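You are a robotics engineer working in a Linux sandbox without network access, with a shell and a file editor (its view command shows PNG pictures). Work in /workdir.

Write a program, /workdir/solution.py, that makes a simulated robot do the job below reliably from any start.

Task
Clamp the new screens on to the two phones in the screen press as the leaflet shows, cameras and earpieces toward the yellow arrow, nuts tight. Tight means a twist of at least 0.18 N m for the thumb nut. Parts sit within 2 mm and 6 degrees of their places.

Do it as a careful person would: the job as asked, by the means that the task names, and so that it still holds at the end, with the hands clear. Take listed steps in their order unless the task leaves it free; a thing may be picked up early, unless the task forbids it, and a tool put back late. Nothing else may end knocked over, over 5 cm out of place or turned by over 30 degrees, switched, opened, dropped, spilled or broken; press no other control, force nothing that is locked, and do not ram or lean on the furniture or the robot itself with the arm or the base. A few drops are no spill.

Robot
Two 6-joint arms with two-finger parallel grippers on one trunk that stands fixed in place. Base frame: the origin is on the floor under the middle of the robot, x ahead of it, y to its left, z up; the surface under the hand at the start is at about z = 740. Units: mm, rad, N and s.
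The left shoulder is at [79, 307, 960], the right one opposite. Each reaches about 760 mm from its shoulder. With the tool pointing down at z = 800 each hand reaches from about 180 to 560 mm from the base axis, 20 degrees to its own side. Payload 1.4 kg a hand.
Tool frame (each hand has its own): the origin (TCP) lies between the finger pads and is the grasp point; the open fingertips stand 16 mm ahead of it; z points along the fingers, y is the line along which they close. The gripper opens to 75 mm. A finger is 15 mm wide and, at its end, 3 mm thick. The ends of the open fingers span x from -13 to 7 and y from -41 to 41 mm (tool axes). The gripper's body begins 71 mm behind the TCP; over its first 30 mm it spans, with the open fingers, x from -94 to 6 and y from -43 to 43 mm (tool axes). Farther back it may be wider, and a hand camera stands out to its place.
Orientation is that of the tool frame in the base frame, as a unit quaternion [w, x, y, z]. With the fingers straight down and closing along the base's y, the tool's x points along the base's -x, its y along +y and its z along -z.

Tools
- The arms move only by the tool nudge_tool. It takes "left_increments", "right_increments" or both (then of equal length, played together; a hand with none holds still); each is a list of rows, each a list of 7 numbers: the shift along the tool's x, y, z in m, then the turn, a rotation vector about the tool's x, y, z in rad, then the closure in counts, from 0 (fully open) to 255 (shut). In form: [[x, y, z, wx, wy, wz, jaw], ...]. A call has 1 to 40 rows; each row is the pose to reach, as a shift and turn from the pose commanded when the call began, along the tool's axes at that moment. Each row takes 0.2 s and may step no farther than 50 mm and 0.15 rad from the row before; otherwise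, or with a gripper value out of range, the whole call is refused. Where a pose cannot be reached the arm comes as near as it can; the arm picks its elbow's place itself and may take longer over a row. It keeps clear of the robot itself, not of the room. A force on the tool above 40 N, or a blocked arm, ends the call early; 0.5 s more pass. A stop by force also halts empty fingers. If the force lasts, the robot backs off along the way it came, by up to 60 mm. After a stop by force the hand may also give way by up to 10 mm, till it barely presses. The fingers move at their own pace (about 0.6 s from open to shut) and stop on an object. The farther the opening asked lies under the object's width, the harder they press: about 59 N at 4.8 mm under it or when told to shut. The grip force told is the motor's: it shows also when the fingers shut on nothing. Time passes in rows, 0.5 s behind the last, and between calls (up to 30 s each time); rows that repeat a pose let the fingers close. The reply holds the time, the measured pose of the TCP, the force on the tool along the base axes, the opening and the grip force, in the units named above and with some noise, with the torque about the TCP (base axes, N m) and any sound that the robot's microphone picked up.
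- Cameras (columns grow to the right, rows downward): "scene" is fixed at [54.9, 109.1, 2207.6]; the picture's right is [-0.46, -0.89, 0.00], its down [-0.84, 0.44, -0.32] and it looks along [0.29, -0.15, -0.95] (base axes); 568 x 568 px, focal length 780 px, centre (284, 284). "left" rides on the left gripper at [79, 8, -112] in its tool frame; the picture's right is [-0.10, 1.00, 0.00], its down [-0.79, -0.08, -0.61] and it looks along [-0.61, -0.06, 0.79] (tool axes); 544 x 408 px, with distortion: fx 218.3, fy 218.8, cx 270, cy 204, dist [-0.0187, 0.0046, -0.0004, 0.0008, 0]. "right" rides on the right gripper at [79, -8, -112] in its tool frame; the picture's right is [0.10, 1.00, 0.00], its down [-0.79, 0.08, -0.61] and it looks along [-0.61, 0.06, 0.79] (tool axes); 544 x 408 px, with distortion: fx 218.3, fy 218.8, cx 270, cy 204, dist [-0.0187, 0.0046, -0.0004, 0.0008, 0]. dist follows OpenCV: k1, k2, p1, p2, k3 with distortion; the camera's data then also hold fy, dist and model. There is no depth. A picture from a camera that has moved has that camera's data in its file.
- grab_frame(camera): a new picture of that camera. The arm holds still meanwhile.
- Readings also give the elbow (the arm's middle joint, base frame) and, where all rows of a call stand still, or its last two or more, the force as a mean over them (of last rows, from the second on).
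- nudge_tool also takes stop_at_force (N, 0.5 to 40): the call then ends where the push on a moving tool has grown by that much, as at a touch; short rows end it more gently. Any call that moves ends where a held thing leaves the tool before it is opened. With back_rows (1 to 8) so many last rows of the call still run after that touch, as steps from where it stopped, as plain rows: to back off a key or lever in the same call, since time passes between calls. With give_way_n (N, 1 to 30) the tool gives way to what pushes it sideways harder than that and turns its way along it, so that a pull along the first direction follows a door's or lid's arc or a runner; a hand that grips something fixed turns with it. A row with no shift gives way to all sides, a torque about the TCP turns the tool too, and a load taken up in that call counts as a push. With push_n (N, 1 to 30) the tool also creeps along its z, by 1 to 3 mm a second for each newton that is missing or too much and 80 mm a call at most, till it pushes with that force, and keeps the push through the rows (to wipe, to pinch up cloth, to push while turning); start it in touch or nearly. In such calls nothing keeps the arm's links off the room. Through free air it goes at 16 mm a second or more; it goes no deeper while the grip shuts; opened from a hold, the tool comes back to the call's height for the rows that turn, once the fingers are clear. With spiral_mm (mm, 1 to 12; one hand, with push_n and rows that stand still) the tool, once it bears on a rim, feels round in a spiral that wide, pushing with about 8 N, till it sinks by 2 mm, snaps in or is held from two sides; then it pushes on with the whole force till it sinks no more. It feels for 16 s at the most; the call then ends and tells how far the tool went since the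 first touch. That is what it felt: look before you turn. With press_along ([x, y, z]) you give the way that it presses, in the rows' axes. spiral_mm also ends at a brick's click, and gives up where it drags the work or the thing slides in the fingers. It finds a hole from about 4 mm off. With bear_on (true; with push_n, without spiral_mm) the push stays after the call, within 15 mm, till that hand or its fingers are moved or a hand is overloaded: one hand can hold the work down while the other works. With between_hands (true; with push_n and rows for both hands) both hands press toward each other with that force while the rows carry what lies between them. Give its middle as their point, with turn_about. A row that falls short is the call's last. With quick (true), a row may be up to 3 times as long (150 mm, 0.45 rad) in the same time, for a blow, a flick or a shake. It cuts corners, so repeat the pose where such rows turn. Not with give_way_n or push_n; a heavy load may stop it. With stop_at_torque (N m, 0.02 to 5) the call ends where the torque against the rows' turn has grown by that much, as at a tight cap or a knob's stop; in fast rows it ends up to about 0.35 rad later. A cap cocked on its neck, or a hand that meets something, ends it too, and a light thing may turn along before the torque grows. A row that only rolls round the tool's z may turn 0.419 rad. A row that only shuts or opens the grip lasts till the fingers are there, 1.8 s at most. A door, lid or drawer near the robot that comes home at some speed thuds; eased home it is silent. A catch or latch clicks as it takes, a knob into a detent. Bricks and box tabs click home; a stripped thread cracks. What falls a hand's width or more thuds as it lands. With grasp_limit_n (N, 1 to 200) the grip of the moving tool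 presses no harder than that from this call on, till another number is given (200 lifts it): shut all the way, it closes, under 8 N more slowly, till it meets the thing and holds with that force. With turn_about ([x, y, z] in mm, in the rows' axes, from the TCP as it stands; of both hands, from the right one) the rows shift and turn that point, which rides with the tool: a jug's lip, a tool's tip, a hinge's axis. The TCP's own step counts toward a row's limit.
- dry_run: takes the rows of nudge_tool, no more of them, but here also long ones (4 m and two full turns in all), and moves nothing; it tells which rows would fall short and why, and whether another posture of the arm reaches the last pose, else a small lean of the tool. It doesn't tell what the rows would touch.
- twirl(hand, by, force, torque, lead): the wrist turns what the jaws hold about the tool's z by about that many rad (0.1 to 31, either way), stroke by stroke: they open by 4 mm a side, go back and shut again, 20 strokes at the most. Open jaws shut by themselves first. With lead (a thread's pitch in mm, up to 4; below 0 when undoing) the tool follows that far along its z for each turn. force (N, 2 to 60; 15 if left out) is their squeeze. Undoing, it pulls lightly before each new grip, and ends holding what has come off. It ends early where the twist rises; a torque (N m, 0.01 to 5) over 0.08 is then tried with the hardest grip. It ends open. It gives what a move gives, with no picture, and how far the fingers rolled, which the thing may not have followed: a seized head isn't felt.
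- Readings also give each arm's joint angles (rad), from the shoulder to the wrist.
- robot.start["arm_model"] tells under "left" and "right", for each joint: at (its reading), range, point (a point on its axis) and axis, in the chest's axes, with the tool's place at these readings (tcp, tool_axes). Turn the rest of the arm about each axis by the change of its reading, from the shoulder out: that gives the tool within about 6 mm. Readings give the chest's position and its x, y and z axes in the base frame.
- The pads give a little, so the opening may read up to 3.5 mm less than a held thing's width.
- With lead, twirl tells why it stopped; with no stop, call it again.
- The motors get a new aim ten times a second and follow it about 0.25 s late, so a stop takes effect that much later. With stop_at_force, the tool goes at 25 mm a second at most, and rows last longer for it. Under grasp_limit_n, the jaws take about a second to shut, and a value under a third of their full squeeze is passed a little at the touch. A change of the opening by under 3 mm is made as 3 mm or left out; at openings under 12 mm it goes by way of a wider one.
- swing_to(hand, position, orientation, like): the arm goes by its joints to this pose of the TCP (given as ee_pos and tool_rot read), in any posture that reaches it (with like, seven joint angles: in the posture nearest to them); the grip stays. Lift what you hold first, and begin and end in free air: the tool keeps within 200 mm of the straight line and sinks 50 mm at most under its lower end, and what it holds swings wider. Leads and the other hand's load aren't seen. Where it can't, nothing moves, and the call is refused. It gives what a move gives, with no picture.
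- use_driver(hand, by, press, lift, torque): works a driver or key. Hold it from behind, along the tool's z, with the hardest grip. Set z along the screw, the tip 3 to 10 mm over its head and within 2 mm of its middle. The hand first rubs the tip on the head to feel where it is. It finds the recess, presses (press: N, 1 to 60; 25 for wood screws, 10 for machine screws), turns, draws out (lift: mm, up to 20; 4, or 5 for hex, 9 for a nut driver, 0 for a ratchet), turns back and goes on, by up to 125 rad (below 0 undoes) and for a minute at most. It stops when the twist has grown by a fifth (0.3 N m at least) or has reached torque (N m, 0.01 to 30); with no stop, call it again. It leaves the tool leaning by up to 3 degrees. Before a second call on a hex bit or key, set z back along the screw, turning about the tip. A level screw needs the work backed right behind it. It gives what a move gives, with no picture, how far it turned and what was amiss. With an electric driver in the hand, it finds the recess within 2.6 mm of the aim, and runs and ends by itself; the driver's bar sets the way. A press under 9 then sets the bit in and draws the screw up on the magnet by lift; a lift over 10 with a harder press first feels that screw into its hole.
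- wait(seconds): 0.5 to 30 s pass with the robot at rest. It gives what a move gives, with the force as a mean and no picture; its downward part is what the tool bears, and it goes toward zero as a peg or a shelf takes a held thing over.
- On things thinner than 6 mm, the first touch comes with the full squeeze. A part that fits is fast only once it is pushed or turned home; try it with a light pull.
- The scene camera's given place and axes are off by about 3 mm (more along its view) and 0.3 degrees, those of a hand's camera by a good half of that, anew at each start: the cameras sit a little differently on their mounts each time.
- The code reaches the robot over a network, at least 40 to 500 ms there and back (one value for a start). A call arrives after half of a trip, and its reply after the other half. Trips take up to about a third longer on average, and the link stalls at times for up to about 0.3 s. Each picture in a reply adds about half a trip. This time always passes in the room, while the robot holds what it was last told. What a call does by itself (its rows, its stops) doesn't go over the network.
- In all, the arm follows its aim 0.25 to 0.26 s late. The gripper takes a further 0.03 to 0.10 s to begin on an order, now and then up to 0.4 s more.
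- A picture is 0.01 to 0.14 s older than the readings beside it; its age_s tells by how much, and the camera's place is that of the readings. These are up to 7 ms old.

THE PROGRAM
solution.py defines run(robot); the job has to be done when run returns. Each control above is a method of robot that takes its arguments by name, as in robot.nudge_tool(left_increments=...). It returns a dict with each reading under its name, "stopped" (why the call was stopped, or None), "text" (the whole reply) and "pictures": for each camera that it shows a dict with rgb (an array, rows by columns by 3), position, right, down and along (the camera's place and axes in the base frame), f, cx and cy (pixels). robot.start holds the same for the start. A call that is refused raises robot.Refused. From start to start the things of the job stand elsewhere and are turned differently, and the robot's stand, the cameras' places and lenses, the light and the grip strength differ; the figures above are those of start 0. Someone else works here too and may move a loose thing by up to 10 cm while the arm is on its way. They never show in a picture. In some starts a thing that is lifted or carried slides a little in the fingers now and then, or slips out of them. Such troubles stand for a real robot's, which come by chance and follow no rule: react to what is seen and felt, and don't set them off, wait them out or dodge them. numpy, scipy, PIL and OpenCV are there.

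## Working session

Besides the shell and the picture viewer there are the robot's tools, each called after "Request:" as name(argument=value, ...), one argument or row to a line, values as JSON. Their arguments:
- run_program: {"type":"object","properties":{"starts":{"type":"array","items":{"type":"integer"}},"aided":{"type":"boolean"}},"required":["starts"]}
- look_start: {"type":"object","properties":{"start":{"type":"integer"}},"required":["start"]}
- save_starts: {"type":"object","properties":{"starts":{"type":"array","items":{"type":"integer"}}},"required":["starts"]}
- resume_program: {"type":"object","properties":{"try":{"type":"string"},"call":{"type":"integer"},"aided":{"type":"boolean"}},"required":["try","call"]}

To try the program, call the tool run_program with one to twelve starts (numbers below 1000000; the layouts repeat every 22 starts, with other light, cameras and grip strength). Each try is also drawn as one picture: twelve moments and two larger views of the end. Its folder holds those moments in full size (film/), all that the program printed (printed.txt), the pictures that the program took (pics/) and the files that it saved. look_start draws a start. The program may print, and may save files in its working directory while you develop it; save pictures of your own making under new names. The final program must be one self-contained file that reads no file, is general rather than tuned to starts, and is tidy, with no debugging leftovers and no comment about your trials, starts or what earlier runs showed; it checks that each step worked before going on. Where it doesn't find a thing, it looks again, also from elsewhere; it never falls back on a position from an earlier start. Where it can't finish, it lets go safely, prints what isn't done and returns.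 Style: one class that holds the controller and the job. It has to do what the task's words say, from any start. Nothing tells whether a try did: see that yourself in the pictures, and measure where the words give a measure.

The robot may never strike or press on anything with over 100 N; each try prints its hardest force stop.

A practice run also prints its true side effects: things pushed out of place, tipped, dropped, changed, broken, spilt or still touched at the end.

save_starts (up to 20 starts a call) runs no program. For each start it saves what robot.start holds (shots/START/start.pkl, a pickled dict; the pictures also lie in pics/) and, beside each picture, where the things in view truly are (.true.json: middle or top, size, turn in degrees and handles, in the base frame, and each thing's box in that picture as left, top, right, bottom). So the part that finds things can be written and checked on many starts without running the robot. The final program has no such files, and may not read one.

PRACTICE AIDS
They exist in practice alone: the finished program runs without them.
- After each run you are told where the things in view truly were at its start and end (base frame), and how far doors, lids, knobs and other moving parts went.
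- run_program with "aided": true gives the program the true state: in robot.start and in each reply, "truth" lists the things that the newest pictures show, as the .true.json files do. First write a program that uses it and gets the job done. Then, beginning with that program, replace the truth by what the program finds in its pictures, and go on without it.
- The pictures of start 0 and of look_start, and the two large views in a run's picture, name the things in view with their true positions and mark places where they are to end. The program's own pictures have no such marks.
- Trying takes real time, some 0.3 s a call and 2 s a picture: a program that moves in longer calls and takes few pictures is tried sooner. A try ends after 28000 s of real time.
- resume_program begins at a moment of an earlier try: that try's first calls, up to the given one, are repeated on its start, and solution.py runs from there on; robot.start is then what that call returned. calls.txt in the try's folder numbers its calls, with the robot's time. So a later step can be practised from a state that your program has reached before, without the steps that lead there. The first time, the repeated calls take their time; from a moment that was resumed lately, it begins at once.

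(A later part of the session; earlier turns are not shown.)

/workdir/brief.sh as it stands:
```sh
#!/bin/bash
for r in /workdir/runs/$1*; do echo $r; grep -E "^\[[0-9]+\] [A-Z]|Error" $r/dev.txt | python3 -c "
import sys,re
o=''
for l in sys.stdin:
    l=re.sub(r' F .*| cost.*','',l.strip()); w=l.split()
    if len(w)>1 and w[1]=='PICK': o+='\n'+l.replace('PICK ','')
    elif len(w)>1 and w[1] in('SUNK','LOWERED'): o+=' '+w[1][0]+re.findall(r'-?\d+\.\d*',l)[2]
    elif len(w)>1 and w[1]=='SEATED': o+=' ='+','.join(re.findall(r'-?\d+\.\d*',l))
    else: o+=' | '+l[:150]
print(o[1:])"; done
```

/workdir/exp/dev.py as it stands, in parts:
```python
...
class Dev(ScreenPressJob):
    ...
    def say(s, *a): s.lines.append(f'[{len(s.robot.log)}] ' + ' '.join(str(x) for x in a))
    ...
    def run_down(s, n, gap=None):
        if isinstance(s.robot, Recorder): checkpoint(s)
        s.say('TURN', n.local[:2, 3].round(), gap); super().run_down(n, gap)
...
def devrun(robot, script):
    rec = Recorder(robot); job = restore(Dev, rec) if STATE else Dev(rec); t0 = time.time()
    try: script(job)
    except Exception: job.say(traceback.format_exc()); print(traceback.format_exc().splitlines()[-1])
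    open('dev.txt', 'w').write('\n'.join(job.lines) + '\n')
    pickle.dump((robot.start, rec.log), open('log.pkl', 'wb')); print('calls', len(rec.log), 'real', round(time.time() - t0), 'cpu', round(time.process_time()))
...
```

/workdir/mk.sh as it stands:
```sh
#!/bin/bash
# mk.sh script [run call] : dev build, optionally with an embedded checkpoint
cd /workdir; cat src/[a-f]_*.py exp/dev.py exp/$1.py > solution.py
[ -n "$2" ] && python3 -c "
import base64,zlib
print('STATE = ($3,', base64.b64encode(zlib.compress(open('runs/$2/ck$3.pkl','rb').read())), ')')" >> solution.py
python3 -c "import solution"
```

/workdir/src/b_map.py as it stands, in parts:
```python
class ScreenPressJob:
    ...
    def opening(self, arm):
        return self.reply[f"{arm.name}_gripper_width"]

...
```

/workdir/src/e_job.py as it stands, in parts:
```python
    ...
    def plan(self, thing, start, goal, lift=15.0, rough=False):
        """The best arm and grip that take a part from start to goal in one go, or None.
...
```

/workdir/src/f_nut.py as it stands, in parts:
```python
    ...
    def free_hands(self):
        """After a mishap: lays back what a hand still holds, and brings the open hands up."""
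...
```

Request:
run_program(
  starts=[23,27,28,29,30,34,36,38,42,43],
)

```text
start 23: the program ran to its end; ended at 525 s after 227 calls; force stops 0; side effects: none; picture: runs/027_start23/film.png
truly, at the start (base frame, mm): screen press middle [402.0, -222.0, 777.0], turned -108.0 degrees; blue phone mould middle [486.0, -87.0, 756.0], turned -103.0 degrees; screenless blue phone middle [365.0, 64.0, 760.0], turned -109.0 degrees; black phone screen middle [509.0, 14.0, 758.0], turned -109.0 degrees; pressure pad middle [320.0, -35.0, 749.0], turned 78.0 degrees; pressure bar middle [199.0, -189.0, 751.0], turned -14.0 degrees; red phone mould middle [381.0, -387.0, 756.0], turned -105.0 degrees; screenless red phone middle [183.0, -513.0, 760.0], turned -93.0 degrees; white phone screen middle [335.0, -520.0, 758.0], turned -93.0 degrees; pressure pad middle [212.0, -352.0, 749.0], turned 71.0 degrees; pressure bar middle [263.0, -197.0, 751.0], turned -15.0 degrees; thumb nut middle [563.0, -258.0, 754.0], turned -25.0 degrees; thumb nut middle [601.0, -141.0, 754.0], turned 163.0 degrees; thumb nut middle [615.0, -437.0, 754.0], turned 153.0 degrees; thumb nut middle [521.0, -473.0, 754.0], turned -90.0 degrees; brown parts mat middle [437.0, 39.0, 751.0], turned -109.0 degrees
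truly, at the end (base frame, mm): screen press middle [402.0, -222.0, 777.0], turned -108.0 degrees; blue phone mould middle [416.0, -179.0, 770.0], turned -108.0 degrees; screenless blue phone middle [416.0, -178.0, 771.0], turned -108.0 degrees; black phone screen middle [416.0, -179.0, 776.0], turned -108.0 degrees; pressure pad middle [416.0, -179.0, 780.0], turned 72.0 degrees; pressure bar middle [199.0, -189.0, 751.0], turned -14.0 degrees; red phone mould middle [388.0, -266.0, 770.0], turned -108.0 degrees; screenless red phone middle [387.0, -267.0, 771.0], turned -108.0 degrees; white phone screen middle [388.0, -266.0, 776.0], turned -108.0 degrees; pressure pad middle [388.0, -266.0, 780.0], turned 72.0 degrees; pressure bar middle [416.0, -178.0, 789.0], turned -108.0 degrees; thumb nut middle [563.0, -258.0, 754.0], turned -25.0 degrees; thumb nut middle [601.0, -141.0, 754.0], turned 163.0 degrees; thumb nut middle [615.0, -437.0, 754.0], turned 153.0 degrees; thumb nut middle [521.0, -473.0, 754.0], turned -90.0 degrees; beige parts mat middle [259.0, -516.0, 751.0], turned -93.0 degrees
truly, parts that move: return box inner wall turns from 90 (shut) to 0 (open) degrees: 0 at the start, 0 to 0 on the way, 0 at the end; return box front wall turns from 90 (shut) to 0 (open) degrees: -0 at the start, -0 to -0 on the way, -0 at the end
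Trying again: the pad is not where it was.
Giving up: neither hand can get at the bar.
Not in place: bar, nut, nut, nut, nut
Nuts that are not tight: 4
calls 227 real 526 cpu 35

start 27: the program ran to its end; ended at 1980 s after 821 calls; force stops 0; side effects: none; picture: runs/027_start27/film.png
truly, at the start (base frame, mm): screen press middle [494.0, -185.0, 773.0], turned -102.0 degrees; blue phone mould middle [552.0, -34.0, 752.0], turned -97.0 degrees; screenless blue phone middle [423.0, 151.0, 756.0], turned -108.0 degrees; black phone screen middle [567.0, 104.0, 754.0], turned -108.0 degrees; pressure pad middle [378.0, 1.0, 745.0], turned -96.0 degrees; pressure bar middle [283.0, -152.0, 747.0], turned -19.0 degrees; red phone mould middle [478.0, -358.0, 752.0], turned -108.0 degrees; screenless red phone middle [281.0, -423.0, 756.0], turned -103.0 degrees; white phone screen middle [429.0, -456.0, 754.0], turned -103.0 degrees; pressure pad middle [306.0, -318.0, 745.0], turned -109.0 degrees; pressure bar middle [349.0, -157.0, 747.0], turned -14.0 degrees; thumb nut middle [683.0, -110.0, 750.0], turned -114.0 degrees; thumb nut middle [643.0, -191.0, 750.0], turned -109.0 degrees; thumb nut middle [645.0, -476.0, 750.0], turned 106.0 degrees; thumb nut middle [620.0, -370.0, 750.0], turned 126.0 degrees; beige parts mat middle [355.0, -440.0, 747.0], turned -103.0 degrees
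truly, at the end (base frame, mm): screen press middle [494.0, -185.0, 773.0], turned -102.0 degrees; blue phone mould middle [503.0, -140.0, 766.0], turned -102.0 degrees; screenless blue phone middle [503.0, -140.0, 767.0], turned -102.0 degrees; black phone screen middle [503.0, -140.0, 771.0], turned -102.0 degrees; pressure pad middle [503.0, -139.0, 776.0], turned -102.0 degrees; pressure bar middle [484.0, -230.0, 784.0], turned -102.0 degrees; red phone mould middle [484.0, -230.0, 766.0], turned -102.0 degrees; screenless red phone middle [484.0, -230.0, 767.0], turned -102.0 degrees; white phone screen middle [483.0, -230.0, 771.0], turned -102.0 degrees; pressure pad middle [483.0, -230.0, 776.0], turned -102.0 degrees; pressure bar middle [503.0, -140.0, 784.0], turned -102.0 degrees; thumb nut middle [425.0, -123.0, 798.0], turned -143.0 degrees; thumb nut middle [582.0, -157.0, 797.0], turned 162.0 degrees; thumb nut middle [406.0, -213.0, 798.0], turned 83.0 degrees; thumb nut middle [562.0, -247.0, 797.0], turned 43.0 degrees; beige parts mat middle [355.0, -440.0, 747.0], turned -103.0 degrees
truly, parts that move: return box right front ear turns from 90 (shut) to 0 (open) degrees: 0 at the start, 0 to 0 on the way, 0 at the end
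Both screens are clamped on, and all four nuts are tight.
calls 821 real 3413 cpu 77

start 28: the program ran to its end; ended at 1998 s after 799 calls; force stops 0; side effects: none; picture: runs/027_start28/film.png
truly, at the start (base frame, mm): screen press middle [420.0, -162.0, 773.0], turned -8.0 degrees; blue phone mould middle [502.0, -5.0, 752.0], turned -96.0 degrees; screenless blue phone middle [417.0, 127.0, 756.0], turned -90.0 degrees; black phone screen middle [569.0, 128.0, 754.0], turned -90.0 degrees; pressure pad middle [314.0, 19.0, 745.0], turned -112.0 degrees; pressure bar middle [203.0, -136.0, 747.0], turned -1.0 degrees; red phone mould middle [419.0, -314.0, 752.0], turned -99.0 degrees; screenless red phone middle [247.0, -412.0, 756.0], turned -98.0 degrees; white phone screen middle [398.0, -434.0, 754.0], turned -98.0 degrees; pressure pad middle [221.0, -281.0, 745.0], turned -98.0 degrees; pressure bar middle [291.0, -128.0, 747.0], turned -1.0 degrees; thumb nut middle [579.0, -104.0, 750.0], turned -106.0 degrees; thumb nut middle [547.0, -174.0, 750.0], turned -90.0 degrees; thumb nut middle [560.0, -322.0, 750.0], turned -163.0 degrees; thumb nut middle [439.0, -530.0, 750.0], turned 34.0 degrees; beige parts mat middle [322.0, -423.0, 747.0], turned -98.0 degrees
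truly, at the end (base frame, mm): screen press middle [420.0, -162.0, 773.0], turned -8.0 degrees; blue phone mould middle [374.0, -156.0, 766.0], turned -8.0 degrees; screenless blue phone middle [374.0, -156.0, 767.0], turned -8.0 degrees; black phone screen middle [374.0, -156.0, 771.0], turned -8.0 degrees; pressure pad middle [465.0, -170.0, 776.0], turned 172.0 degrees; pressure bar middle [374.0, -156.0, 785.0], turned -8.0 degrees; red phone mould middle [465.0, -170.0, 766.0], turned -8.0 degrees; screenless red phone middle [465.0, -170.0, 767.0], turned -8.0 degrees; white phone screen middle [465.0, -169.0, 771.0], turned -8.0 degrees; pressure pad middle [374.0, -156.0, 776.0], turned -8.0 degrees; pressure bar middle [465.0, -169.0, 785.0], turned -8.0 degrees; thumb nut middle [477.0, -90.0, 798.0], turned -123.0 degrees; thumb nut middle [386.0, -77.0, 798.0], turned 159.0 degrees; thumb nut middle [454.0, -248.0, 798.0], turned -180.0 degrees; thumb nut middle [363.0, -235.0, 798.0], turned 107.0 degrees; beige parts mat middle [322.0, -422.0, 747.0], turned -98.0 degrees
truly, parts that move: return box right front ear turns from 90 (shut) to 0 (open) degrees: 0 at the start, 0 to 0 on the way, 0 at the end
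Trying again: stopped in row 15 (right hand): the held thing left the tool; the commanded pose is now the measured one.
Trying again: stopped in row 6 (right hand): the held thing left the tool; the commanded pose is now the measured one.
Trying again: stopped in row 10 (right hand): the held thing left the tool; the commanded pose is now the measured one.
Trying again: stopped in row 11 (right hand): the held thing left the tool; the commanded pose is now the measured one.
Both screens are clamped on, and all four nuts are tight.
calls 799 real 3051 cpu 87

start 29: the program ran to its end; ended at 2283 s after 940 calls; force stops 0; side effects: none; picture: runs/027_start29/film.png
truly, at the start (base frame, mm): screen press middle [397.0, -122.0, 764.0], turned -99.0 degrees; blue phone mould middle [510.0, 240.0, 743.0], turned 78.0 degrees; screenless blue phone middle [321.0, 164.0, 747.0], turned -99.0 degrees; black phone screen middle [471.0, 140.0, 745.0], turned -99.0 degrees; pressure pad middle [399.0, 30.0, 736.0], turned 88.0 degrees; pressure bar middle [214.0, -50.0, 737.0], turned -11.0 degrees; red phone mould middle [410.0, -269.0, 743.0], turned -98.0 degrees; screenless red phone middle [231.0, -418.0, 747.0], turned -87.0 degrees; white phone screen middle [383.0, -409.0, 745.0], turned -87.0 degrees; pressure pad middle [241.0, -247.0, 736.0], turned -99.0 degrees; pressure bar middle [265.0, -81.0, 737.0], turned -10.0 degrees; thumb nut middle [573.0, -141.0, 740.0], turned -93.0 degrees; thumb nut middle [520.0, 14.0, 740.0], turned 2.0 degrees; thumb nut middle [542.0, -219.0, 740.0], turned -146.0 degrees; thumb nut middle [527.0, -332.0, 740.0], turned 163.0 degrees; brown parts mat middle [396.0, 152.0, 738.0], turned -99.0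 degrees
truly, at the end (base frame, mm): screen press middle [397.0, -122.0, 764.0], turned -99.0 degrees; blue phone mould middle [404.0, -77.0, 757.0], turned 81.0 degrees; screenless blue phone middle [404.0, -76.0, 758.0], turned -99.0 degrees; black phone screen middle [404.0, -77.0, 762.0], turned -99.0 degrees; pressure pad middle [404.0, -76.0, 767.0], turned 81.0 degrees; pressure bar middle [404.0, -76.0, 775.0], turned -99.0 degrees; red phone mould middle [390.0, -167.0, 757.0], turned -99.0 degrees; screenless red phone middle [390.0, -166.0, 758.0], turned -99.0 degrees; white phone screen middle [390.0, -167.0, 762.0], turned -99.0 degrees; pressure pad middle [390.0, -166.0, 767.0], turned -99.0 degrees; pressure bar middle [390.0, -167.0, 775.0], turned -99.0 degrees; thumb nut middle [484.0, -89.0, 788.0], turned -171.0 degrees; thumb nut middle [326.0, -64.0, 788.0], turned 22.0 degrees; thumb nut middle [469.0, -180.0, 788.0], turned 23.0 degrees; thumb nut middle [311.0, -154.0, 788.0], turned 83.0 degrees; green cable box middle [351.0, 342.0, 744.0], turned -102.0 degrees
Trying again: the blue mould does not go in.
Trying again: the pad is not where it was.
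Both screens are clamped on, and all four nuts are tight.
calls 940 real 3375 cpu 87

start 30: the program ran to its end; ended at 2183 s after 836 calls; force stops 0; side effects: none; picture: runs/027_start30/film.png
truly, at the start (base frame, mm): screen press middle [485.0, -144.0, 772.0], turned -105.0 degrees; blue phone mould middle [553.0, 13.0, 751.0], turned -104.0 degrees; screenless blue phone middle [459.0, 165.0, 755.0], turned -106.0 degrees; black phone screen middle [605.0, 122.0, 753.0], turned -106.0 degrees; pressure pad middle [382.0, 58.0, 744.0], turned -101.0 degrees; pressure bar middle [293.0, -101.0, 746.0], turned -10.0 degrees; red phone mould middle [487.0, -297.0, 751.0], turned -104.0 degrees; screenless red phone middle [304.0, -424.0, 755.0], turned -102.0 degrees; white phone screen middle [453.0, -456.0, 753.0], turned -102.0 degrees; pressure pad middle [312.0, -292.0, 744.0], turned -102.0 degrees; pressure bar middle [347.0, -101.0, 746.0], turned -14.0 degrees; thumb nut middle [681.0, -38.0, 749.0], turned 97.0 degrees; thumb nut middle [649.0, -168.0, 749.0], turned -122.0 degrees; thumb nut middle [614.0, -404.0, 749.0], turned 4.0 degrees; thumb nut middle [613.0, -244.0, 749.0], turned -168.0 degrees; green cable box middle [476.0, 331.0, 753.0], turned -107.0 degrees
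truly, at the end (base frame, mm): screen press middle [485.0, -144.0, 772.0], turned -105.0 degrees; blue phone mould middle [497.0, -100.0, 765.0], turned -106.0 degrees; screenless blue phone middle [498.0, -100.0, 766.0], turned -106.0 degrees; black phone screen middle [498.0, -100.0, 771.0], turned -106.0 degrees; pressure pad middle [497.0, -100.0, 775.0], turned -106.0 degrees; pressure bar middle [473.0, -189.0, 784.0], turned -105.0 degrees; red phone mould middle [472.0, -188.0, 765.0], turned -106.0 degrees; screenless red phone middle [472.0, -188.0, 766.0], turned -106.0 degrees; white phone screen middle [472.0, -188.0, 771.0], turned -106.0 degrees; pressure pad middle [472.0, -188.0, 775.0], turned -105.0 degrees; pressure bar middle [498.0, -100.0, 784.0], turned -105.0 degrees; thumb nut middle [421.0, -78.0, 797.0], turned 55.0 degrees; thumb nut middle [575.0, -121.0, 797.0], turned 162.0 degrees; thumb nut middle [396.0, -167.0, 797.0], turned -26.0 degrees; thumb nut middle [550.0, -210.0, 797.0], turned 103.0 degrees; beige parts mat middle [378.0, -440.0, 746.0], turned -102.0 degrees
truly, parts that move: return box right front ear turns from 90 (shut) to 0 (open) degrees: 0 at the start, 0 to 0 on the way, 0 at the end
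Trying again: stopped in row 13 (right hand): the held thing left the tool; the commanded pose is now the measured one.
Trying again: the right hand did not settle.
Both screens are clamped on, and all four nuts are tight.
calls 836 real 3400 cpu 109

start 34: the program ran to its end; ended at 673 s after 337 calls; force stops 0; side effects: none; picture: runs/027_start34/film.png
truly, at the start (base frame, mm): screen press middle [392.0, -173.0, 772.0], turned -103.0 degrees; blue phone mould middle [459.0, -11.0, 752.0], turned -84.0 degrees; screenless blue phone middle [310.0, 146.0, 755.0], turned -93.0 degrees; black phone screen middle [462.0, 138.0, 753.0], turned -93.0 degrees; pressure pad middle [284.0, 39.0, 745.0], turned 84.0 degrees; pressure bar middle [193.0, -131.0, 746.0], turned -6.0 degrees; red phone mould middle [461.0, -357.0, 752.0], turned 78.0 degrees; screenless red phone middle [285.0, -445.0, 755.0], turned -95.0 degrees; white phone screen middle [436.0, -459.0, 753.0], turned -95.0 degrees; pressure pad middle [238.0, -308.0, 745.0], turned -100.0 degrees; pressure bar middle [254.0, -150.0, 746.0], turned -9.0 degrees; thumb nut middle [585.0, 91.0, 749.0], turned -99.0 degrees; thumb nut middle [573.0, -149.0, 749.0], turned 171.0 degrees; thumb nut middle [529.0, -211.0, 749.0], turned 148.0 degrees; thumb nut middle [531.0, -270.0, 749.0], turned -103.0 degrees; brown parts mat middle [386.0, 142.0, 747.0], turned -93.0 degrees
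truly, at the end (base frame, mm): screen press middle [392.0, -173.0, 772.0], turned -103.0 degrees; blue phone mould middle [402.0, -128.0, 766.0], turned -103.0 degrees; screenless blue phone middle [402.0, -128.0, 766.0], turned -103.0 degrees; black phone screen middle [402.0, -128.0, 771.0], turned -103.0 degrees; pressure pad middle [402.0, -128.0, 776.0], turned 78.0 degrees; pressure bar middle [212.0, -132.0, 746.0], turned -14.0 degrees; red phone mould middle [382.0, -218.0, 766.0], turned 77.0 degrees; screenless red phone middle [382.0, -217.0, 766.0], turned -103.0 degrees; white phone screen middle [383.0, -217.0, 771.0], turned -103.0 degrees; pressure pad middle [383.0, -218.0, 776.0], turned -102.0 degrees; pressure bar middle [383.0, -219.0, 784.0], turned -102.0 degrees; thumb nut middle [585.0, 91.0, 749.0], turned -99.0 degrees; thumb nut middle [573.0, -149.0, 749.0], turned 171.0 degrees; thumb nut middle [529.0, -211.0, 749.0], turned 148.0 degrees; thumb nut middle [531.0, -270.0, 749.0], turned -103.0 degrees; beige parts mat middle [360.0, -452.0, 747.0], turned -95.0 degrees
truly, parts that move: return box right front ear turns from 90 (shut) to 0 (open) degrees: 0 at the start, 0 to 0 on the way, 0 at the end
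Trying again: stopped in row 23 (right hand): the held thing left the tool; the commanded pose is now the measured one.
Trying again: stopped in row 13 (right hand): the held thing left the tool; the commanded pose is now the measured one.
Trying again: the right arm fell short.
Trying again: it found no way there; nothing moved.
Trying again: the right arm fell short.
Trying again: the right arm fell short.
Trying again: the right arm fell short.
Trying again: the right arm fell short.
Trying again: the right arm fell short.
Giving up: the right arm fell short.
Not in place: bar, nut, nut, nut, nut
Nuts that are not tight: 4
calls 337 real 689 cpu 77

start 36: the program ran to its end; ended at 2222 s after 793 calls; force stops 0; side effects: none; picture: runs/027_start36/film.png
truly, at the start (base frame, mm): screen press middle [484.0, -128.0, 765.0], turned -101.0 degrees; blue phone mould middle [574.0, 43.0, 744.0], turned -111.0 degrees; screenless blue phone middle [486.0, 191.0, 748.0], turned -98.0 degrees; black phone screen middle [637.0, 169.0, 746.0], turned -98.0 degrees; pressure pad middle [365.0, 85.0, 737.0], turned -72.0 degrees; pressure bar middle [297.0, -122.0, 738.0], turned 173.0 degrees; red phone mould middle [527.0, -290.0, 744.0], turned -92.0 degrees; screenless red phone middle [311.0, -401.0, 748.0], turned -94.0 degrees; white phone screen middle [463.0, -411.0, 746.0], turned -94.0 degrees; pressure pad middle [301.0, -293.0, 737.0], turned -92.0 degrees; pressure bar middle [347.0, -106.0, 738.0], turned -5.0 degrees; thumb nut middle [674.0, -56.0, 741.0], turned -102.0 degrees; thumb nut middle [650.0, -113.0, 741.0], turned -116.0 degrees; thumb nut middle [629.0, -189.0, 741.0], turned -117.0 degrees; thumb nut middle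 [587.0, -438.0, 741.0], turned -16.0 degrees; beige parts mat middle [387.0, -406.0, 739.0], turned -94.0 degrees
truly, at the end (base frame, mm): screen press middle [484.0, -128.0, 765.0], turned -101.0 degrees; blue phone mould middle [492.0, -83.0, 758.0], turned -101.0 degrees; screenless blue phone middle [492.0, -82.0, 759.0], turned -101.0 degrees; black phone screen middle [492.0, -83.0, 763.0], turned -101.0 degrees; pressure pad middle [492.0, -83.0, 768.0], turned -101.0 degrees; pressure bar middle [475.0, -173.0, 776.0], turned 79.0 degrees; red phone mould middle [475.0, -174.0, 758.0], turned -101.0 degrees; screenless red phone middle [475.0, -174.0, 759.0], turned -101.0 degrees; white phone screen middle [475.0, -173.0, 763.0], turned -101.0 degrees; pressure pad middle [475.0, -173.0, 768.0], turned -101.0 degrees; pressure bar middle [492.0, -83.0, 776.0], turned -101.0 degrees; thumb nut middle [414.0, -68.0, 789.0], turned -137.0 degrees; thumb nut middle [571.0, -98.0, 789.0], turned 164.0 degrees; thumb nut middle [554.0, -188.0, 789.0], turned 150.0 degrees; thumb nut middle [397.0, -159.0, 789.0], turned -20.0 degrees; beige parts mat middle [387.0, -406.0, 739.0], turned -94.0 degrees
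truly, parts that move: return box right front ear turns from 90 (shut) to 0 (open) degrees: 0 at the start, 0 to 0 on the way, 0 at the end
Trying again: the red mould is not where it was.
Both screens are clamped on, and all four nuts are tight.
calls 793 real 3364 cpu 81

start 38: the program ran to its end; ended at 2148 s after 767 calls; force stops 0; side effects: none; picture: runs/027_start38/film.png
truly, at the start (base frame, mm): screen press middle [421.0, 45.0, 778.0], turned -85.0 degrees; blue phone mould middle [440.0, 220.0, 757.0], turned -82.0 degrees; screenless blue phone middle [307.0, 327.0, 761.0], turned -90.0 degrees; black phone screen middle [459.0, 327.0, 759.0], turned -90.0 degrees; pressure pad middle [266.0, 196.0, 750.0], turned -100.0 degrees; pressure bar middle [224.0, 14.0, 752.0], turned -4.0 degrees; red phone mould middle [520.0, -332.0, 757.0], turned -94.0 degrees; screenless red phone middle [323.0, -233.0, 761.0], turned -86.0 degrees; white phone screen middle [475.0, -222.0, 759.0], turned -86.0 degrees; pressure pad middle [298.0, -139.0, 750.0], turned -88.0 degrees; pressure bar middle [282.0, 34.0, 752.0], turned 4.0 degrees; thumb nut middle [566.0, 129.0, 755.0], turned -45.0 degrees; thumb nut middle [462.0, -139.0, 755.0], turned -165.0 degrees; thumb nut middle [601.0, -22.0, 755.0], turned -90.0 degrees; thumb nut middle [593.0, -78.0, 755.0], turned -159.0 degrees; beige parts mat middle [399.0, -228.0, 752.0], turned -86.0 degrees
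truly, at the end (base frame, mm): screen press middle [421.0, 45.0, 778.0], turned -85.0 degrees; blue phone mould middle [416.0, 91.0, 771.0], turned -85.0 degrees; screenless blue phone middle [417.0, 91.0, 772.0], turned -85.0 degrees; black phone screen middle [417.0, 92.0, 776.0], turned -85.0 degrees; pressure pad middle [416.0, 92.0, 781.0], turned -85.0 degrees; pressure bar middle [425.0, -1.0, 789.0], turned -85.0 degrees; red phone mould middle [425.0, -2.0, 771.0], turned -85.0 degrees; screenless red phone middle [425.0, -2.0, 772.0], turned -85.0 degrees; white phone screen middle [425.0, -1.0, 776.0], turned -85.0 degrees; pressure pad middle [425.0, -1.0, 781.0], turned -85.0 degrees; pressure bar middle [416.0, 91.0, 789.0], turned 95.0 degrees; thumb nut middle [496.0, 98.0, 802.0], turned -76.0 degrees; thumb nut middle [345.0, -8.0, 803.0], turned 161.0 degrees; thumb nut middle [505.0, 6.0, 802.0], turned -171.0 degrees; thumb nut middle [337.0, 83.0, 803.0], turned 152.0 degrees; green cable box middle [272.0, 485.0, 759.0], turned -89.0 degrees
Trying again: the left arm fell short.
Both screens are clamped on, and all four nuts are tight.
calls 767 real 3214 cpu 68

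start 42: the program ran to its end; ended at 557 s after 282 calls; force stops 0; side effects: none; picture: runs/027_start42/film.png
truly, at the start (base frame, mm): screen press middle [451.0, -39.0, 762.0], turned -80.0 degrees; blue phone mould middle [470.0, 140.0, 741.0], turned -87.0 degrees; screenless blue phone middle [273.0, 226.0, 745.0], turned -81.0 degrees; black phone screen middle [423.0, 250.0, 743.0], turned -81.0 degrees; pressure pad middle [285.0, 79.0, 734.0], turned 93.0 degrees; pressure bar middle [251.0, -89.0, 735.0], turned 16.0 degrees; red phone mould middle [538.0, -170.0, 741.0], turned -79.0 degrees; screenless red phone middle [388.0, -385.0, 745.0], turned -66.0 degrees; white phone screen middle [527.0, -323.0, 743.0], turned -66.0 degrees; pressure pad middle [332.0, -224.0, 734.0], turned -77.0 degrees; pressure bar middle [311.0, -64.0, 735.0], turned 10.0 degrees; thumb nut middle [599.0, 130.0, 738.0], turned -78.0 degrees; thumb nut middle [577.0, 14.0, 738.0], turned -179.0 degrees; thumb nut middle [595.0, -47.0, 738.0], turned -79.0 degrees; thumb nut middle [636.0, -87.0, 738.0], turned 12.0 degrees; brown parts mat middle [348.0, 238.0, 736.0], turned -81.0 degrees
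truly, at the end (base frame, mm): screen press middle [451.0, -39.0, 762.0], turned -80.0 degrees; blue phone mould middle [443.0, 7.0, 755.0], turned -80.0 degrees; screenless blue phone middle [444.0, 6.0, 756.0], turned -80.0 degrees; black phone screen middle [443.0, 7.0, 760.0], turned -80.0 degrees; pressure pad middle [443.0, 6.0, 765.0], turned 100.0 degrees; pressure bar middle [251.0, -89.0, 735.0], turned 16.0 degrees; red phone mould middle [459.0, -85.0, 755.0], turned -80.0 degrees; screenless red phone middle [459.0, -85.0, 756.0], turned -80.0 degrees; white phone screen middle [459.0, -85.0, 760.0], turned -80.0 degrees; pressure pad middle [458.0, -85.0, 765.0], turned -80.0 degrees; pressure bar middle [311.0, -64.0, 735.0], turned 10.0 degrees; thumb nut middle [599.0, 130.0, 738.0], turned -78.0 degrees; thumb nut middle [577.0, 14.0, 738.0], turned -179.0 degrees; thumb nut middle [595.0, -47.0, 738.0], turned -79.0 degrees; thumb nut middle [636.0, -87.0, 738.0], turned 12.0 degrees; green cable box middle [256.0, 384.0, 742.0], turned -83.0 degrees
truly, parts that move: return box right front ear turns from 90 (shut) to 0 (open) degrees: 0 at the start, 0 to 0 on the way, 0 at the end
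Trying again: the bar is not where it was.
Trying again: the bar is not where it was.
Trying again: the bar is not where it was.
Trying again: the bar is not where it was.
Trying again: the bar is not where it was.
Giving up: neither hand can get at the bar.
Not in place: bar, bar, nut, nut, nut, nut
Nuts that are not tight: 4
calls 282 real 583 cpu 33

start 43: the program ran to its end; ended at 731 s after 345 calls; force stops 0; side effects: none; picture: runs/027_start43/film.png
truly, at the start (base frame, mm): screen press middle [500.0, -105.0, 772.0], turned -96.0 degrees; blue phone mould middle [549.0, 57.0, 751.0], turned -96.0 degrees; screenless blue phone middle [452.0, 217.0, 755.0], turned -101.0 degrees; black phone screen middle [601.0, 188.0, 753.0], turned -101.0 degrees; pressure pad middle [363.0, 91.0, 744.0], turned -117.0 degrees; pressure bar middle [296.0, -91.0, 746.0], turned -3.0 degrees; red phone mould middle [503.0, -277.0, 751.0], turned -99.0 degrees; screenless red phone middle [421.0, -395.0, 755.0], turned -92.0 degrees; white phone screen middle [573.0, -400.0, 753.0], turned -92.0 degrees; pressure pad middle [316.0, -250.0, 744.0], turned -102.0 degrees; pressure bar middle [350.0, -95.0, 746.0], turned -9.0 degrees; thumb nut middle [665.0, -40.0, 749.0], turned -81.0 degrees; thumb nut middle [650.0, -130.0, 749.0], turned -76.0 degrees; thumb nut middle [678.0, 46.0, 749.0], turned -114.0 degrees; thumb nut middle [659.0, -258.0, 749.0], turned 163.0 degrees; beige parts mat middle [497.0, -398.0, 746.0], turned -92.0 degrees
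truly, at the end (base frame, mm): screen press middle [500.0, -105.0, 772.0], turned -96.0 degrees; blue phone mould middle [505.0, -59.0, 765.0], turned -97.0 degrees; screenless blue phone middle [504.0, -59.0, 766.0], turned -97.0 degrees; black phone screen middle [505.0, -59.0, 770.0], turned -97.0 degrees; pressure pad middle [504.0, -59.0, 775.0], turned -97.0 degrees; pressure bar middle [505.0, -60.0, 784.0], turned -96.0 degrees; red phone mould middle [494.0, -151.0, 765.0], turned -96.0 degrees; screenless red phone middle [494.0, -151.0, 766.0], turned -96.0 degrees; white phone screen middle [494.0, -151.0, 770.0], turned -96.0 degrees; pressure pad middle [494.0, -151.0, 775.0], turned -96.0 degrees; pressure bar middle [495.0, -150.0, 784.0], turned -96.0 degrees; thumb nut middle [665.0, -40.0, 749.0], turned -81.0 degrees; thumb nut middle [574.0, -159.0, 803.0], turned -63.0 degrees; thumb nut middle [678.0, 46.0, 749.0], turned -114.0 degrees; thumb nut middle [415.0, -142.0, 803.0], turned 149.0 degrees; beige parts mat middle [497.0, -398.0, 746.0], turned -92.0 degrees
truly, parts that move: return box right front ear turns from 90 (shut) to 0 (open) degrees: 0 at the start, 0 to 0 on the way, 0 at the end
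Giving up: neither hand can get at the nut.
Not in place: nut, nut
Nuts that are not tight: 4
calls 345 real 786 cpu 63
```

```bash
cd /workdir; for s in 27 38; do grep -E "TURN|stroke|twist|\] nut|SOUND|TROUBLE" runs/027_start$s/dev.txt | sed 's/stopped in row//; s/; the commanded pose is now the measured one//' | cut -c1-150 | awk '/twist/{printf " T%s(%s)",$3,$5; next} /stroke/{ if ($5=="None") printf " s%s/%s",$3,$4; else printf "\n   STOP %s", $0; next} /\] nut/{next} {printf "\n%s",$0}'; echo; done
```

```text
[458] TURN [-80.  46.] 0.6 s3.67/0.0 s3.66/0.07 s3.66/0.08 s3.66/0.03 s3.67/0.07 s3.66/0.08 s3.66/0.05 s3.66/0.03 s3.66/0.07 s1.45/0.05
[514] TURN [80. 46.] None s2.09/0.13 s2.1/0.04 s2.09/0.09 s2.09/0.11 s2.09/0.11 s2.09/0.08 s2.09/0.04 s2.1/0.1 s2.1/0.03 s2.09/0.08 s2.09/0.06 s2.08/0.07 s2.09/0.06 s2.09/0.09 s2.09/0.05 s2.08/0.06 s2.09/0.04 s2.09/0.13
   STOP [610] stroke 0.93 0.03  9 (right hand): the torque grew by the amount asked T0.16(39.6) T0.2(39.0) T0.22(38.8) T0.2(39.3) T0.26(39.5) T0.29(39.6) T0.34(39.8) T0.36(39.3) T0.4(40.5)
[620] TURN [-80.  46.] None
   STOP [628] stroke 3.53 -0.03  30 (right hand): the torque grew by the amount asked T0.52(38.4) T0.41(38.5)
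[631] TURN [-80. -46.] 0.6 s3.65/0.06 s3.66/0.1 s3.65/0.07 s3.65/0.06 s3.66/0.11 s3.65/0.15 s3.65/0.07 s3.66/0.05 s3.65/0.08 s1.85/0.08
[688] TURN [ 80. -46.] None s2.44/0.02 s2.44/0.09 s2.44/0.04 s2.44/0.09 s2.44/0.11 s2.44/0.09 s2.43/0.06 s2.43/0.09 s2.44/0.05 s2.44/0.05 s2.44/0.04 s2.43/0.08 s2.43/0.14 s2.44/0.06 s2.43/0.1
   STOP [769] stroke 1.76 -0.05  15 (right hand): the torque grew by the amount asked T0.14(37.4) T0.18(37.0) T0.18(37.6) T0.19(37.3) T0.16(37.6) T0.21(37.4) T0.21(38.1) T0.24(37.7) T0.24(37.8) T0.25(37.7) T0.25(37.4)
   STOP [785] stroke 0.05 -0.13  3 (right hand): the torque grew by the amount asked T0.07(39.1) T0.16(36.3) T0.21(36.4) T0.26(36.9) T0.38(36.8) T0.4(36.8)
[792] TURN [-80. -46.] None
   STOP [800] stroke 2.7 -0.13  23 (right hand): the torque grew by the amount asked T0.2(38.9) T0.17(38.1) T0.13(36.7) T0.2(36.4) T0.3(36.5) T0.22(35.7) T0.25(35.8) T0.23(35.6) T0.37(35.6) T0.3(35.8) T0.3(36.3) T0.26(36.0) T0.32(35.9) T0.31(36.0) T0.37(36.9) T0.43(36.8)

[242] TROUBLE the left arm fell short
[390] TURN [-80.  46.] 0.6 s3.66/0.06 s3.66/0.03 s3.66/0.08 s3.66/0.04 s3.66/0.09 s3.66/0.02 s3.66/0.06 s3.66/0.06 s3.67/0.02 s1.65/0.05
[445] TURN [80. 46.] None s3.67/0.06 s3.66/0.08 s3.67/0.09 s3.67/0.05 s3.67/0.03 s3.67/0.03 s3.67/0.08 s3.66/0.06 s3.67/0.05 s3.66/0.11
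   STOP [507] stroke 1.45 -0.07  13 (left hand): the torque grew by the amount asked T0.21(41.9) T0.22(41.3) T0.19(41.8) T0.25(41.4) T0.27(41.4) T0.29(41.4) T0.27(41.9) T0.37(41.9) T0.35(41.1) T0.41(41.5)
[518] TURN [-80.  46.] None
   STOP [526] stroke 3.1 -0.03  26 (left hand): the torque grew by the amount asked T0.2(38.7) T0.19(38.7) T0.23(38.4) T0.31(38.8) T0.28(38.9) T0.26(38.4) T0.37(38.0) T0.34(38.5) T0.39(38.4)
[536] TURN [-80. -46.] 0.6 s3.67/0.05 s3.67/0.02 s3.67/0.01 s3.66/0.02 s3.66/0.09 s3.67/0.04 s3.66/0.08 s3.67/0.04 s3.66/0.04 s2.32/0.11
[616] TURN [ 80. -46.] None s1.83/0.06 s1.83/0.1 s1.82/0.08 s1.83/0.02 s1.83/0.02 s1.83/0.11 s1.83/0.05 s1.82/0.07 s1.83/0.14 s1.83/0.08 s1.83/0.02 s1.83/0.01 s1.83/0.1 s1.83/0.05 s1.83/0.05 s1.83/0.1 s1.82/0.07 s1.83/0.06 s1.83/0.02 s1.82/0.04
   STOP [724] stroke 1.68 0.01  15 (left hand): the torque grew by the amount asked T0.14(37.8) T0.14(37.6)
   STOP [731] stroke 0.11 -0.06  3 (left hand): the torque grew by the amount asked T0.3(38.3) T0.3(38.4) T0.25(38.7) T0.29(38.3) T0.31(39.1) T0.37(38.7) T0.34(38.8) T0.37(40.0) T0.41(39.9)
[741] TURN [-80. -47.] None
   STOP [752] stroke 2.69 -0.06  22 (right hand): the torque grew by the amount asked T0.29(37.6) T0.19(37.9) T0.19(36.0) T0.23(35.1) T0.2(35.0) T0.28(35.1) T0.34(35.5) T0.28(34.5) T0.38(34.5) T0.52(34.7)
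```

```bash
cd /workdir && for s in 23 34 42 43; do ./brief.sh 027_start$s | tail -3 | cut -c1-520; done; grep -E "HITCH|TROUBLE" runs/027_start{29,30,38,27,28,36}/dev.txt | grep -v "held thing" | cut -c1-140
```

```text
[175] pad right lean -5 | [179] TROUBLE the pad is not where it was
[182] pad right lean -15 L2.9 =0.4,0.6,-0.1,-0.,0.1,-0.1
[200] bar right lean 5 S-5.3 L10.7 L2.7 L0. =-0.6,-0.2,0.2,-0.1,0.,-0.
[322] bar right lean -25 | [325] TROUBLE the right arm fell short
[326] bar right lean -25 | [329] TROUBLE the right arm fell short
[330] bar right lean -25 | [333] TROUBLE the right arm fell short
[249] bar right lean 5 | [253] TROUBLE the bar is not where it was
[256] bar right lean 15 | [266] TROUBLE the bar is not where it was
[269] bar right lean 15 | [277] TROUBLE the bar is not where it was
[259] nut right lean 35 S-2.2 L-0. =0.1,-0.6,-0.,-0.,-0.1,-0.1
[298] nut right lean 42 | [308] DOWN [ 514. -277.    0.]
[314] nut right lean 25 S-3. L-0.4 =0.3,0.2,-0.3,-0.,0.,0.1
runs/027_start29/dev.txt:[112] HITCH the blue mould does not go in
runs/027_start29/dev.txt:[200] HITCH the blue mould does not go in
runs/027_start29/dev.txt:[262] HITCH the blue mould does not go in
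runs/027_start29/dev.txt:[262] TROUBLE the blue mould does not go in
runs/027_start29/dev.txt:[406] TROUBLE the pad is not where it was
runs/027_start30/dev.txt:[141] HITCH the blue phone has caught on the mould
runs/027_start30/dev.txt:[428] TROUBLE the right hand did not settle
runs/027_start38/dev.txt:[242] TROUBLE the left arm fell short
runs/027_start28/dev.txt:[251] HITCH the black screen has shifted in the fingers
runs/027_start36/dev.txt:[17] TROUBLE the red mould is not where it was
```

```bash
cd /workdir && cat > exp/x6.py <<'E'
def script(job):
    old = job.swivel
    def sw(nut, plan, yaw, *a, **k):
        r = old(nut, plan, yaw, *a, **k); job.say('SW', round(r, 3), job.reply[plan.arm.name + '_moment'], job.opening(plan.arm)); return r
    job.swivel = sw
    global checkpoint
    checkpoint = lambda j: None
    nuts = {(int(np.sign(n.local[0, 3])), int(np.sign(n.local[1, 3]))): n for n in job.nuts}
    job.run_down(nuts[-1, -1])
    for k in ((1, 1), (-1, 1), (1, -1)): job.run_down(nuts[k])
    job.NUT_TORQUE, job.NUT_SQUEEZE = 0.75, 200
    n = [0]; nip = job.nip_up
    def nip2(*a):
        n[0] += 1; return nip(*a) or n[0] > 0
    job.nip_up = nip2
    job.run_down(nuts[-1, -1]); job.free_hands()
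def run(robot): devrun(robot, script)
E
./mk.sh x6 027_start27 792; tail -3 runs/027_start27/calls.txt; sed -n 792,793p runs/027_start27/calls.txt
```

```text
819 1972.7 s nudge_tool
820 1973.5 s swing_to
821 1980.3 s nudge_tool
792 1922.7 s nudge_tool
793 1926.3 s nudge_tool
```

Request:
resume_program(
  try="027_start27",
  call=792,
)

```text
start 27: the program ran to its end; ended at 2174 s after 150 calls; force stops 0; side effects: none; picture: runs/028_start27/film.png
truly, at the start (base frame, mm): screen press middle [494.0, -185.0, 773.0], turned -102.0 degrees; blue phone mould middle [552.0, -34.0, 752.0], turned -97.0 degrees; screenless blue phone middle [423.0, 151.0, 756.0], turned -108.0 degrees; black phone screen middle [567.0, 104.0, 754.0], turned -108.0 degrees; pressure pad middle [378.0, 1.0, 745.0], turned -96.0 degrees; pressure bar middle [283.0, -152.0, 747.0], turned -19.0 degrees; red phone mould middle [478.0, -358.0, 752.0], turned -108.0 degrees; screenless red phone middle [281.0, -423.0, 756.0], turned -103.0 degrees; white phone screen middle [429.0, -456.0, 754.0], turned -103.0 degrees; pressure pad middle [306.0, -318.0, 745.0], turned -109.0 degrees; pressure bar middle [349.0, -157.0, 747.0], turned -14.0 degrees; thumb nut middle [683.0, -110.0, 750.0], turned -114.0 degrees; thumb nut middle [643.0, -191.0, 750.0], turned -109.0 degrees; thumb nut middle [645.0, -476.0, 750.0], turned 106.0 degrees; thumb nut middle [620.0, -370.0, 750.0], turned 126.0 degrees; beige parts mat middle [355.0, -440.0, 747.0], turned -103.0 degrees
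truly, at the end (base frame, mm): screen press middle [494.0, -185.0, 773.0], turned -102.0 degrees; blue phone mould middle [503.0, -140.0, 766.0], turned -102.0 degrees; screenless blue phone middle [503.0, -140.0, 767.0], turned -102.0 degrees; black phone screen middle [503.0, -140.0, 771.0], turned -102.0 degrees; pressure pad middle [503.0, -139.0, 776.0], turned -102.0 degrees; pressure bar middle [484.0, -230.0, 784.0], turned -102.0 degrees; red phone mould middle [484.0, -230.0, 766.0], turned -102.0 degrees; screenless red phone middle [484.0, -230.0, 767.0], turned -103.0 degrees; white phone screen middle [483.0, -230.0, 771.0], turned -102.0 degrees; pressure pad middle [483.0, -230.0, 776.0], turned -102.0 degrees; pressure bar middle [503.0, -140.0, 784.0], turned -102.0 degrees; thumb nut middle [425.0, -123.0, 798.0], turned -149.0 degrees; thumb nut middle [582.0, -157.0, 797.0], turned 161.0 degrees; thumb nut middle [406.0, -213.0, 797.0], turned 55.0 degrees; thumb nut middle [562.0, -247.0, 797.0], turned 43.0 degrees; beige parts mat middle [355.0, -440.0, 747.0], turned -103.0 degrees
truly, parts that move: return box right front ear turns from 90 (shut) to 0 (open) degrees: 0 at the start, 0 to 0 on the way, 0 at the end
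calls 150 real 790 cpu 13
```

```bash
cd /workdir && ls && wc -l src/*.py && cat mk.sh brief.sh && ./mk.sh x5 && grep -E "SW|twist|SOUND" runs/028_start27/dev.txt | head -80
```

```text
brief.sh
exp
fk.sh
kin.py
mk.sh
pics
runs
shots
solution.py
src
start0
v
  279 src/a_head.py
  138 src/b_map.py
  323 src/c_see.py
  184 src/d_move.py
  376 src/e_job.py
  197 src/f_nut.py
 1497 total
#!/bin/bash
# mk.sh script [run call] : dev build, optionally with an embedded checkpoint
cd /workdir; cat src/[a-f]_*.py exp/dev.py exp/$1.py > solution.py
[ -n "$2" ] && python3 -c "
import base64,zlib
print('STATE = ($3,', base64.b64encode(zlib.compress(open('runs/$2/ck$3.pkl','rb').read())), ')')" >> solution.py
python3 -c "import solution"
#!/bin/bash
for r in /workdir/runs/$1*; do echo $r; grep -E "^\[[0-9]+\] [A-Z]|Error" $r/dev.txt | python3 -c "
import sys,re
o=''
for l in sys.stdin:
    l=re.sub(r' F .*| cost.*','',l.strip()); w=l.split()
    if len(w)>1 and w[1]=='PICK': o+='\n'+l.replace('PICK ','')
    elif len(w)>1 and w[1] in('SUNK','LOWERED'): o+=' '+w[1][0]+re.findall(r'-?\d+\.\d*',l)[2]
    elif len(w)>1 and w[1]=='SEATED': o+=' ='+','.join(re.findall(r'-?\d+\.\d*',l))
    else: o+=' | '+l[:150]
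print(o[1:])"; done
[8] SW 3.023 [-0.11, 0.1, -0.06] 26.1
[9] SW 0.027 [0.09, -0.02, 0.23] 26.1
[9] twist 0.23 26.1 36.0
[10] SW 0.06 [0.06, -0.29, 0.23] 26.1
[10] twist 0.23 26.1 36.1
[11] SW 0.05 [0.08, -0.35, 0.24] 26.1
[11] twist 0.24 26.1 36.4
[12] SW 0.061 [0.12, -0.21, 0.27] 26.1
[12] twist 0.27 26.1 36.0
[13] SW 0.058 [0.09, -0.33, 0.28] 26.1
[13] twist 0.28 26.1 36.3
[14] SW 0.064 [0.07, -0.2, 0.31] 26.1
[14] twist 0.31 26.1 36.5
[15] SW 0.06 [0.09, -0.31, 0.26] 26.1
[15] twist 0.26 26.1 36.2
[16] SW 0.054 [0.08, -0.36, 0.31] 26.1
[16] twist 0.31 26.1 35.6
[17] SW 0.06 [-0.04, -0.35, 0.36] 26.5
[17] twist 0.36 26.5 36.5
[18] SW 0.061 [-0.08, -0.32, 0.38] 26.5
[18] twist 0.38 26.5 36.8
[20] SW -3.61 [-0.01, -0.03, -0.06] 50.3
[23] SW 0.036 [0.21, -0.26, -0.04] 26.9
[24] SW 0.008 [0.04, 0.17, 0.25] 26.9
[24] twist 0.25 26.9 39.7
[25] SW 0.058 [0.01, 0.16, 0.39] 26.9
[25] twist 0.39 26.9 39.6
[26] SW 0.064 [-0.04, 0.21, 0.19] 26.9
[26] twist 0.19 26.9 38.8
[27] SW 0.075 [-0.07, 0.11, 0.11] 26.5
[27] twist 0.11 26.5 37.6
[28] SW 0.046 [0.01, -0.19, 0.22] 26.5
[28] twist 0.22 26.5 36.9
[29] SW 0.047 [-0.06, 0.15, 0.34] 26.1
[29] twist 0.34 26.1 37.1
[30] SW 0.064 [0.0, 0.15, 0.34] 26.1
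[30] twist 0.34 26.1 36.7
[31] SW 0.052 [0.0, 0.33, 0.33] 26.1
[31] twist 0.33 26.1 36.3
[32] SW 0.055 [-0.08, 0.13, 0.35] 26.1
[32] twist 0.35 26.1 36.8
[33] SW 0.057 [0.03, 0.16, 0.42] 26.5
[33] twist 0.42 26.5 37.0
[44] SW 0.028 [0.1, 0.22, -0.08] 26.9
[45] SW 0.024 [-0.02, -0.07, 0.27] 26.9
[45] twist 0.27 26.9 39.5
[46] SW 0.053 [0.02, 0.01, 0.26] 26.9
[46] twist 0.26 26.9 39.8
[47] SW 0.069 [0.02, -0.09, 0.21] 26.9
[47] twist 0.21 26.9 39.0
[48] SW 0.066 [0.11, 0.13, 0.17] 26.5
[48] twist 0.17 26.5 38.3
[49] SW 0.051 [-0.01, -0.1, 0.23] 26.1
[49] twist 0.23 26.1 37.2
[50] SW 0.049 [-0.05, -0.21, 0.31] 26.1
[50] twist 0.31 26.1 36.2
[51] SW 0.054 [0.17, 0.17, 0.51] 26.5
[51] twist 0.51 26.5 36.9
[60] SW 0.033 [0.14, -0.08, -0.13] 26.9
[61] SW 0.032 [0.09, -0.09, 0.32] 26.9
[61] twist 0.32 26.9 39.8
[62] SW 0.054 [-0.15, 0.19, 0.22] 26.9
[62] twist 0.22 26.9 39.6
[63] SW 0.075 [-0.13, 0.07, 0.23] 26.5
[63] twist 0.23 26.5 38.7
[64] SW 0.061 [0.03, 0.04, 0.17] 26.5
[64] twist 0.17 26.5 37.0
[65] SW 0.038 [-0.13, 0.12, 0.36] 26.5
[65] twist 0.36 26.5 37.0
[66] SW 0.061 [0.11, -0.26, 0.33] 26.1
[66] twist 0.33 26.1 36.8
[67] SW 0.059 [0.07, -0.18, 0.33] 26.1
[67] twist 0.33 26.1 36.6
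[68] SW 0.053 [0.17, -0.26, 0.39] 26.1
[68] twist 0.39 26.1 36.4
[77] SW 0.006 [0.11, 0.31, -0.12] 26.5
[78] SW 0.019 [-0.09, -0.25, 0.47] 26.5
[78] twist 0.47 26.5 37.5
[79] SW 0.054 [0.0, -0.16, 0.47] 26.5
[79] twist 0.47 26.5 38.4
```

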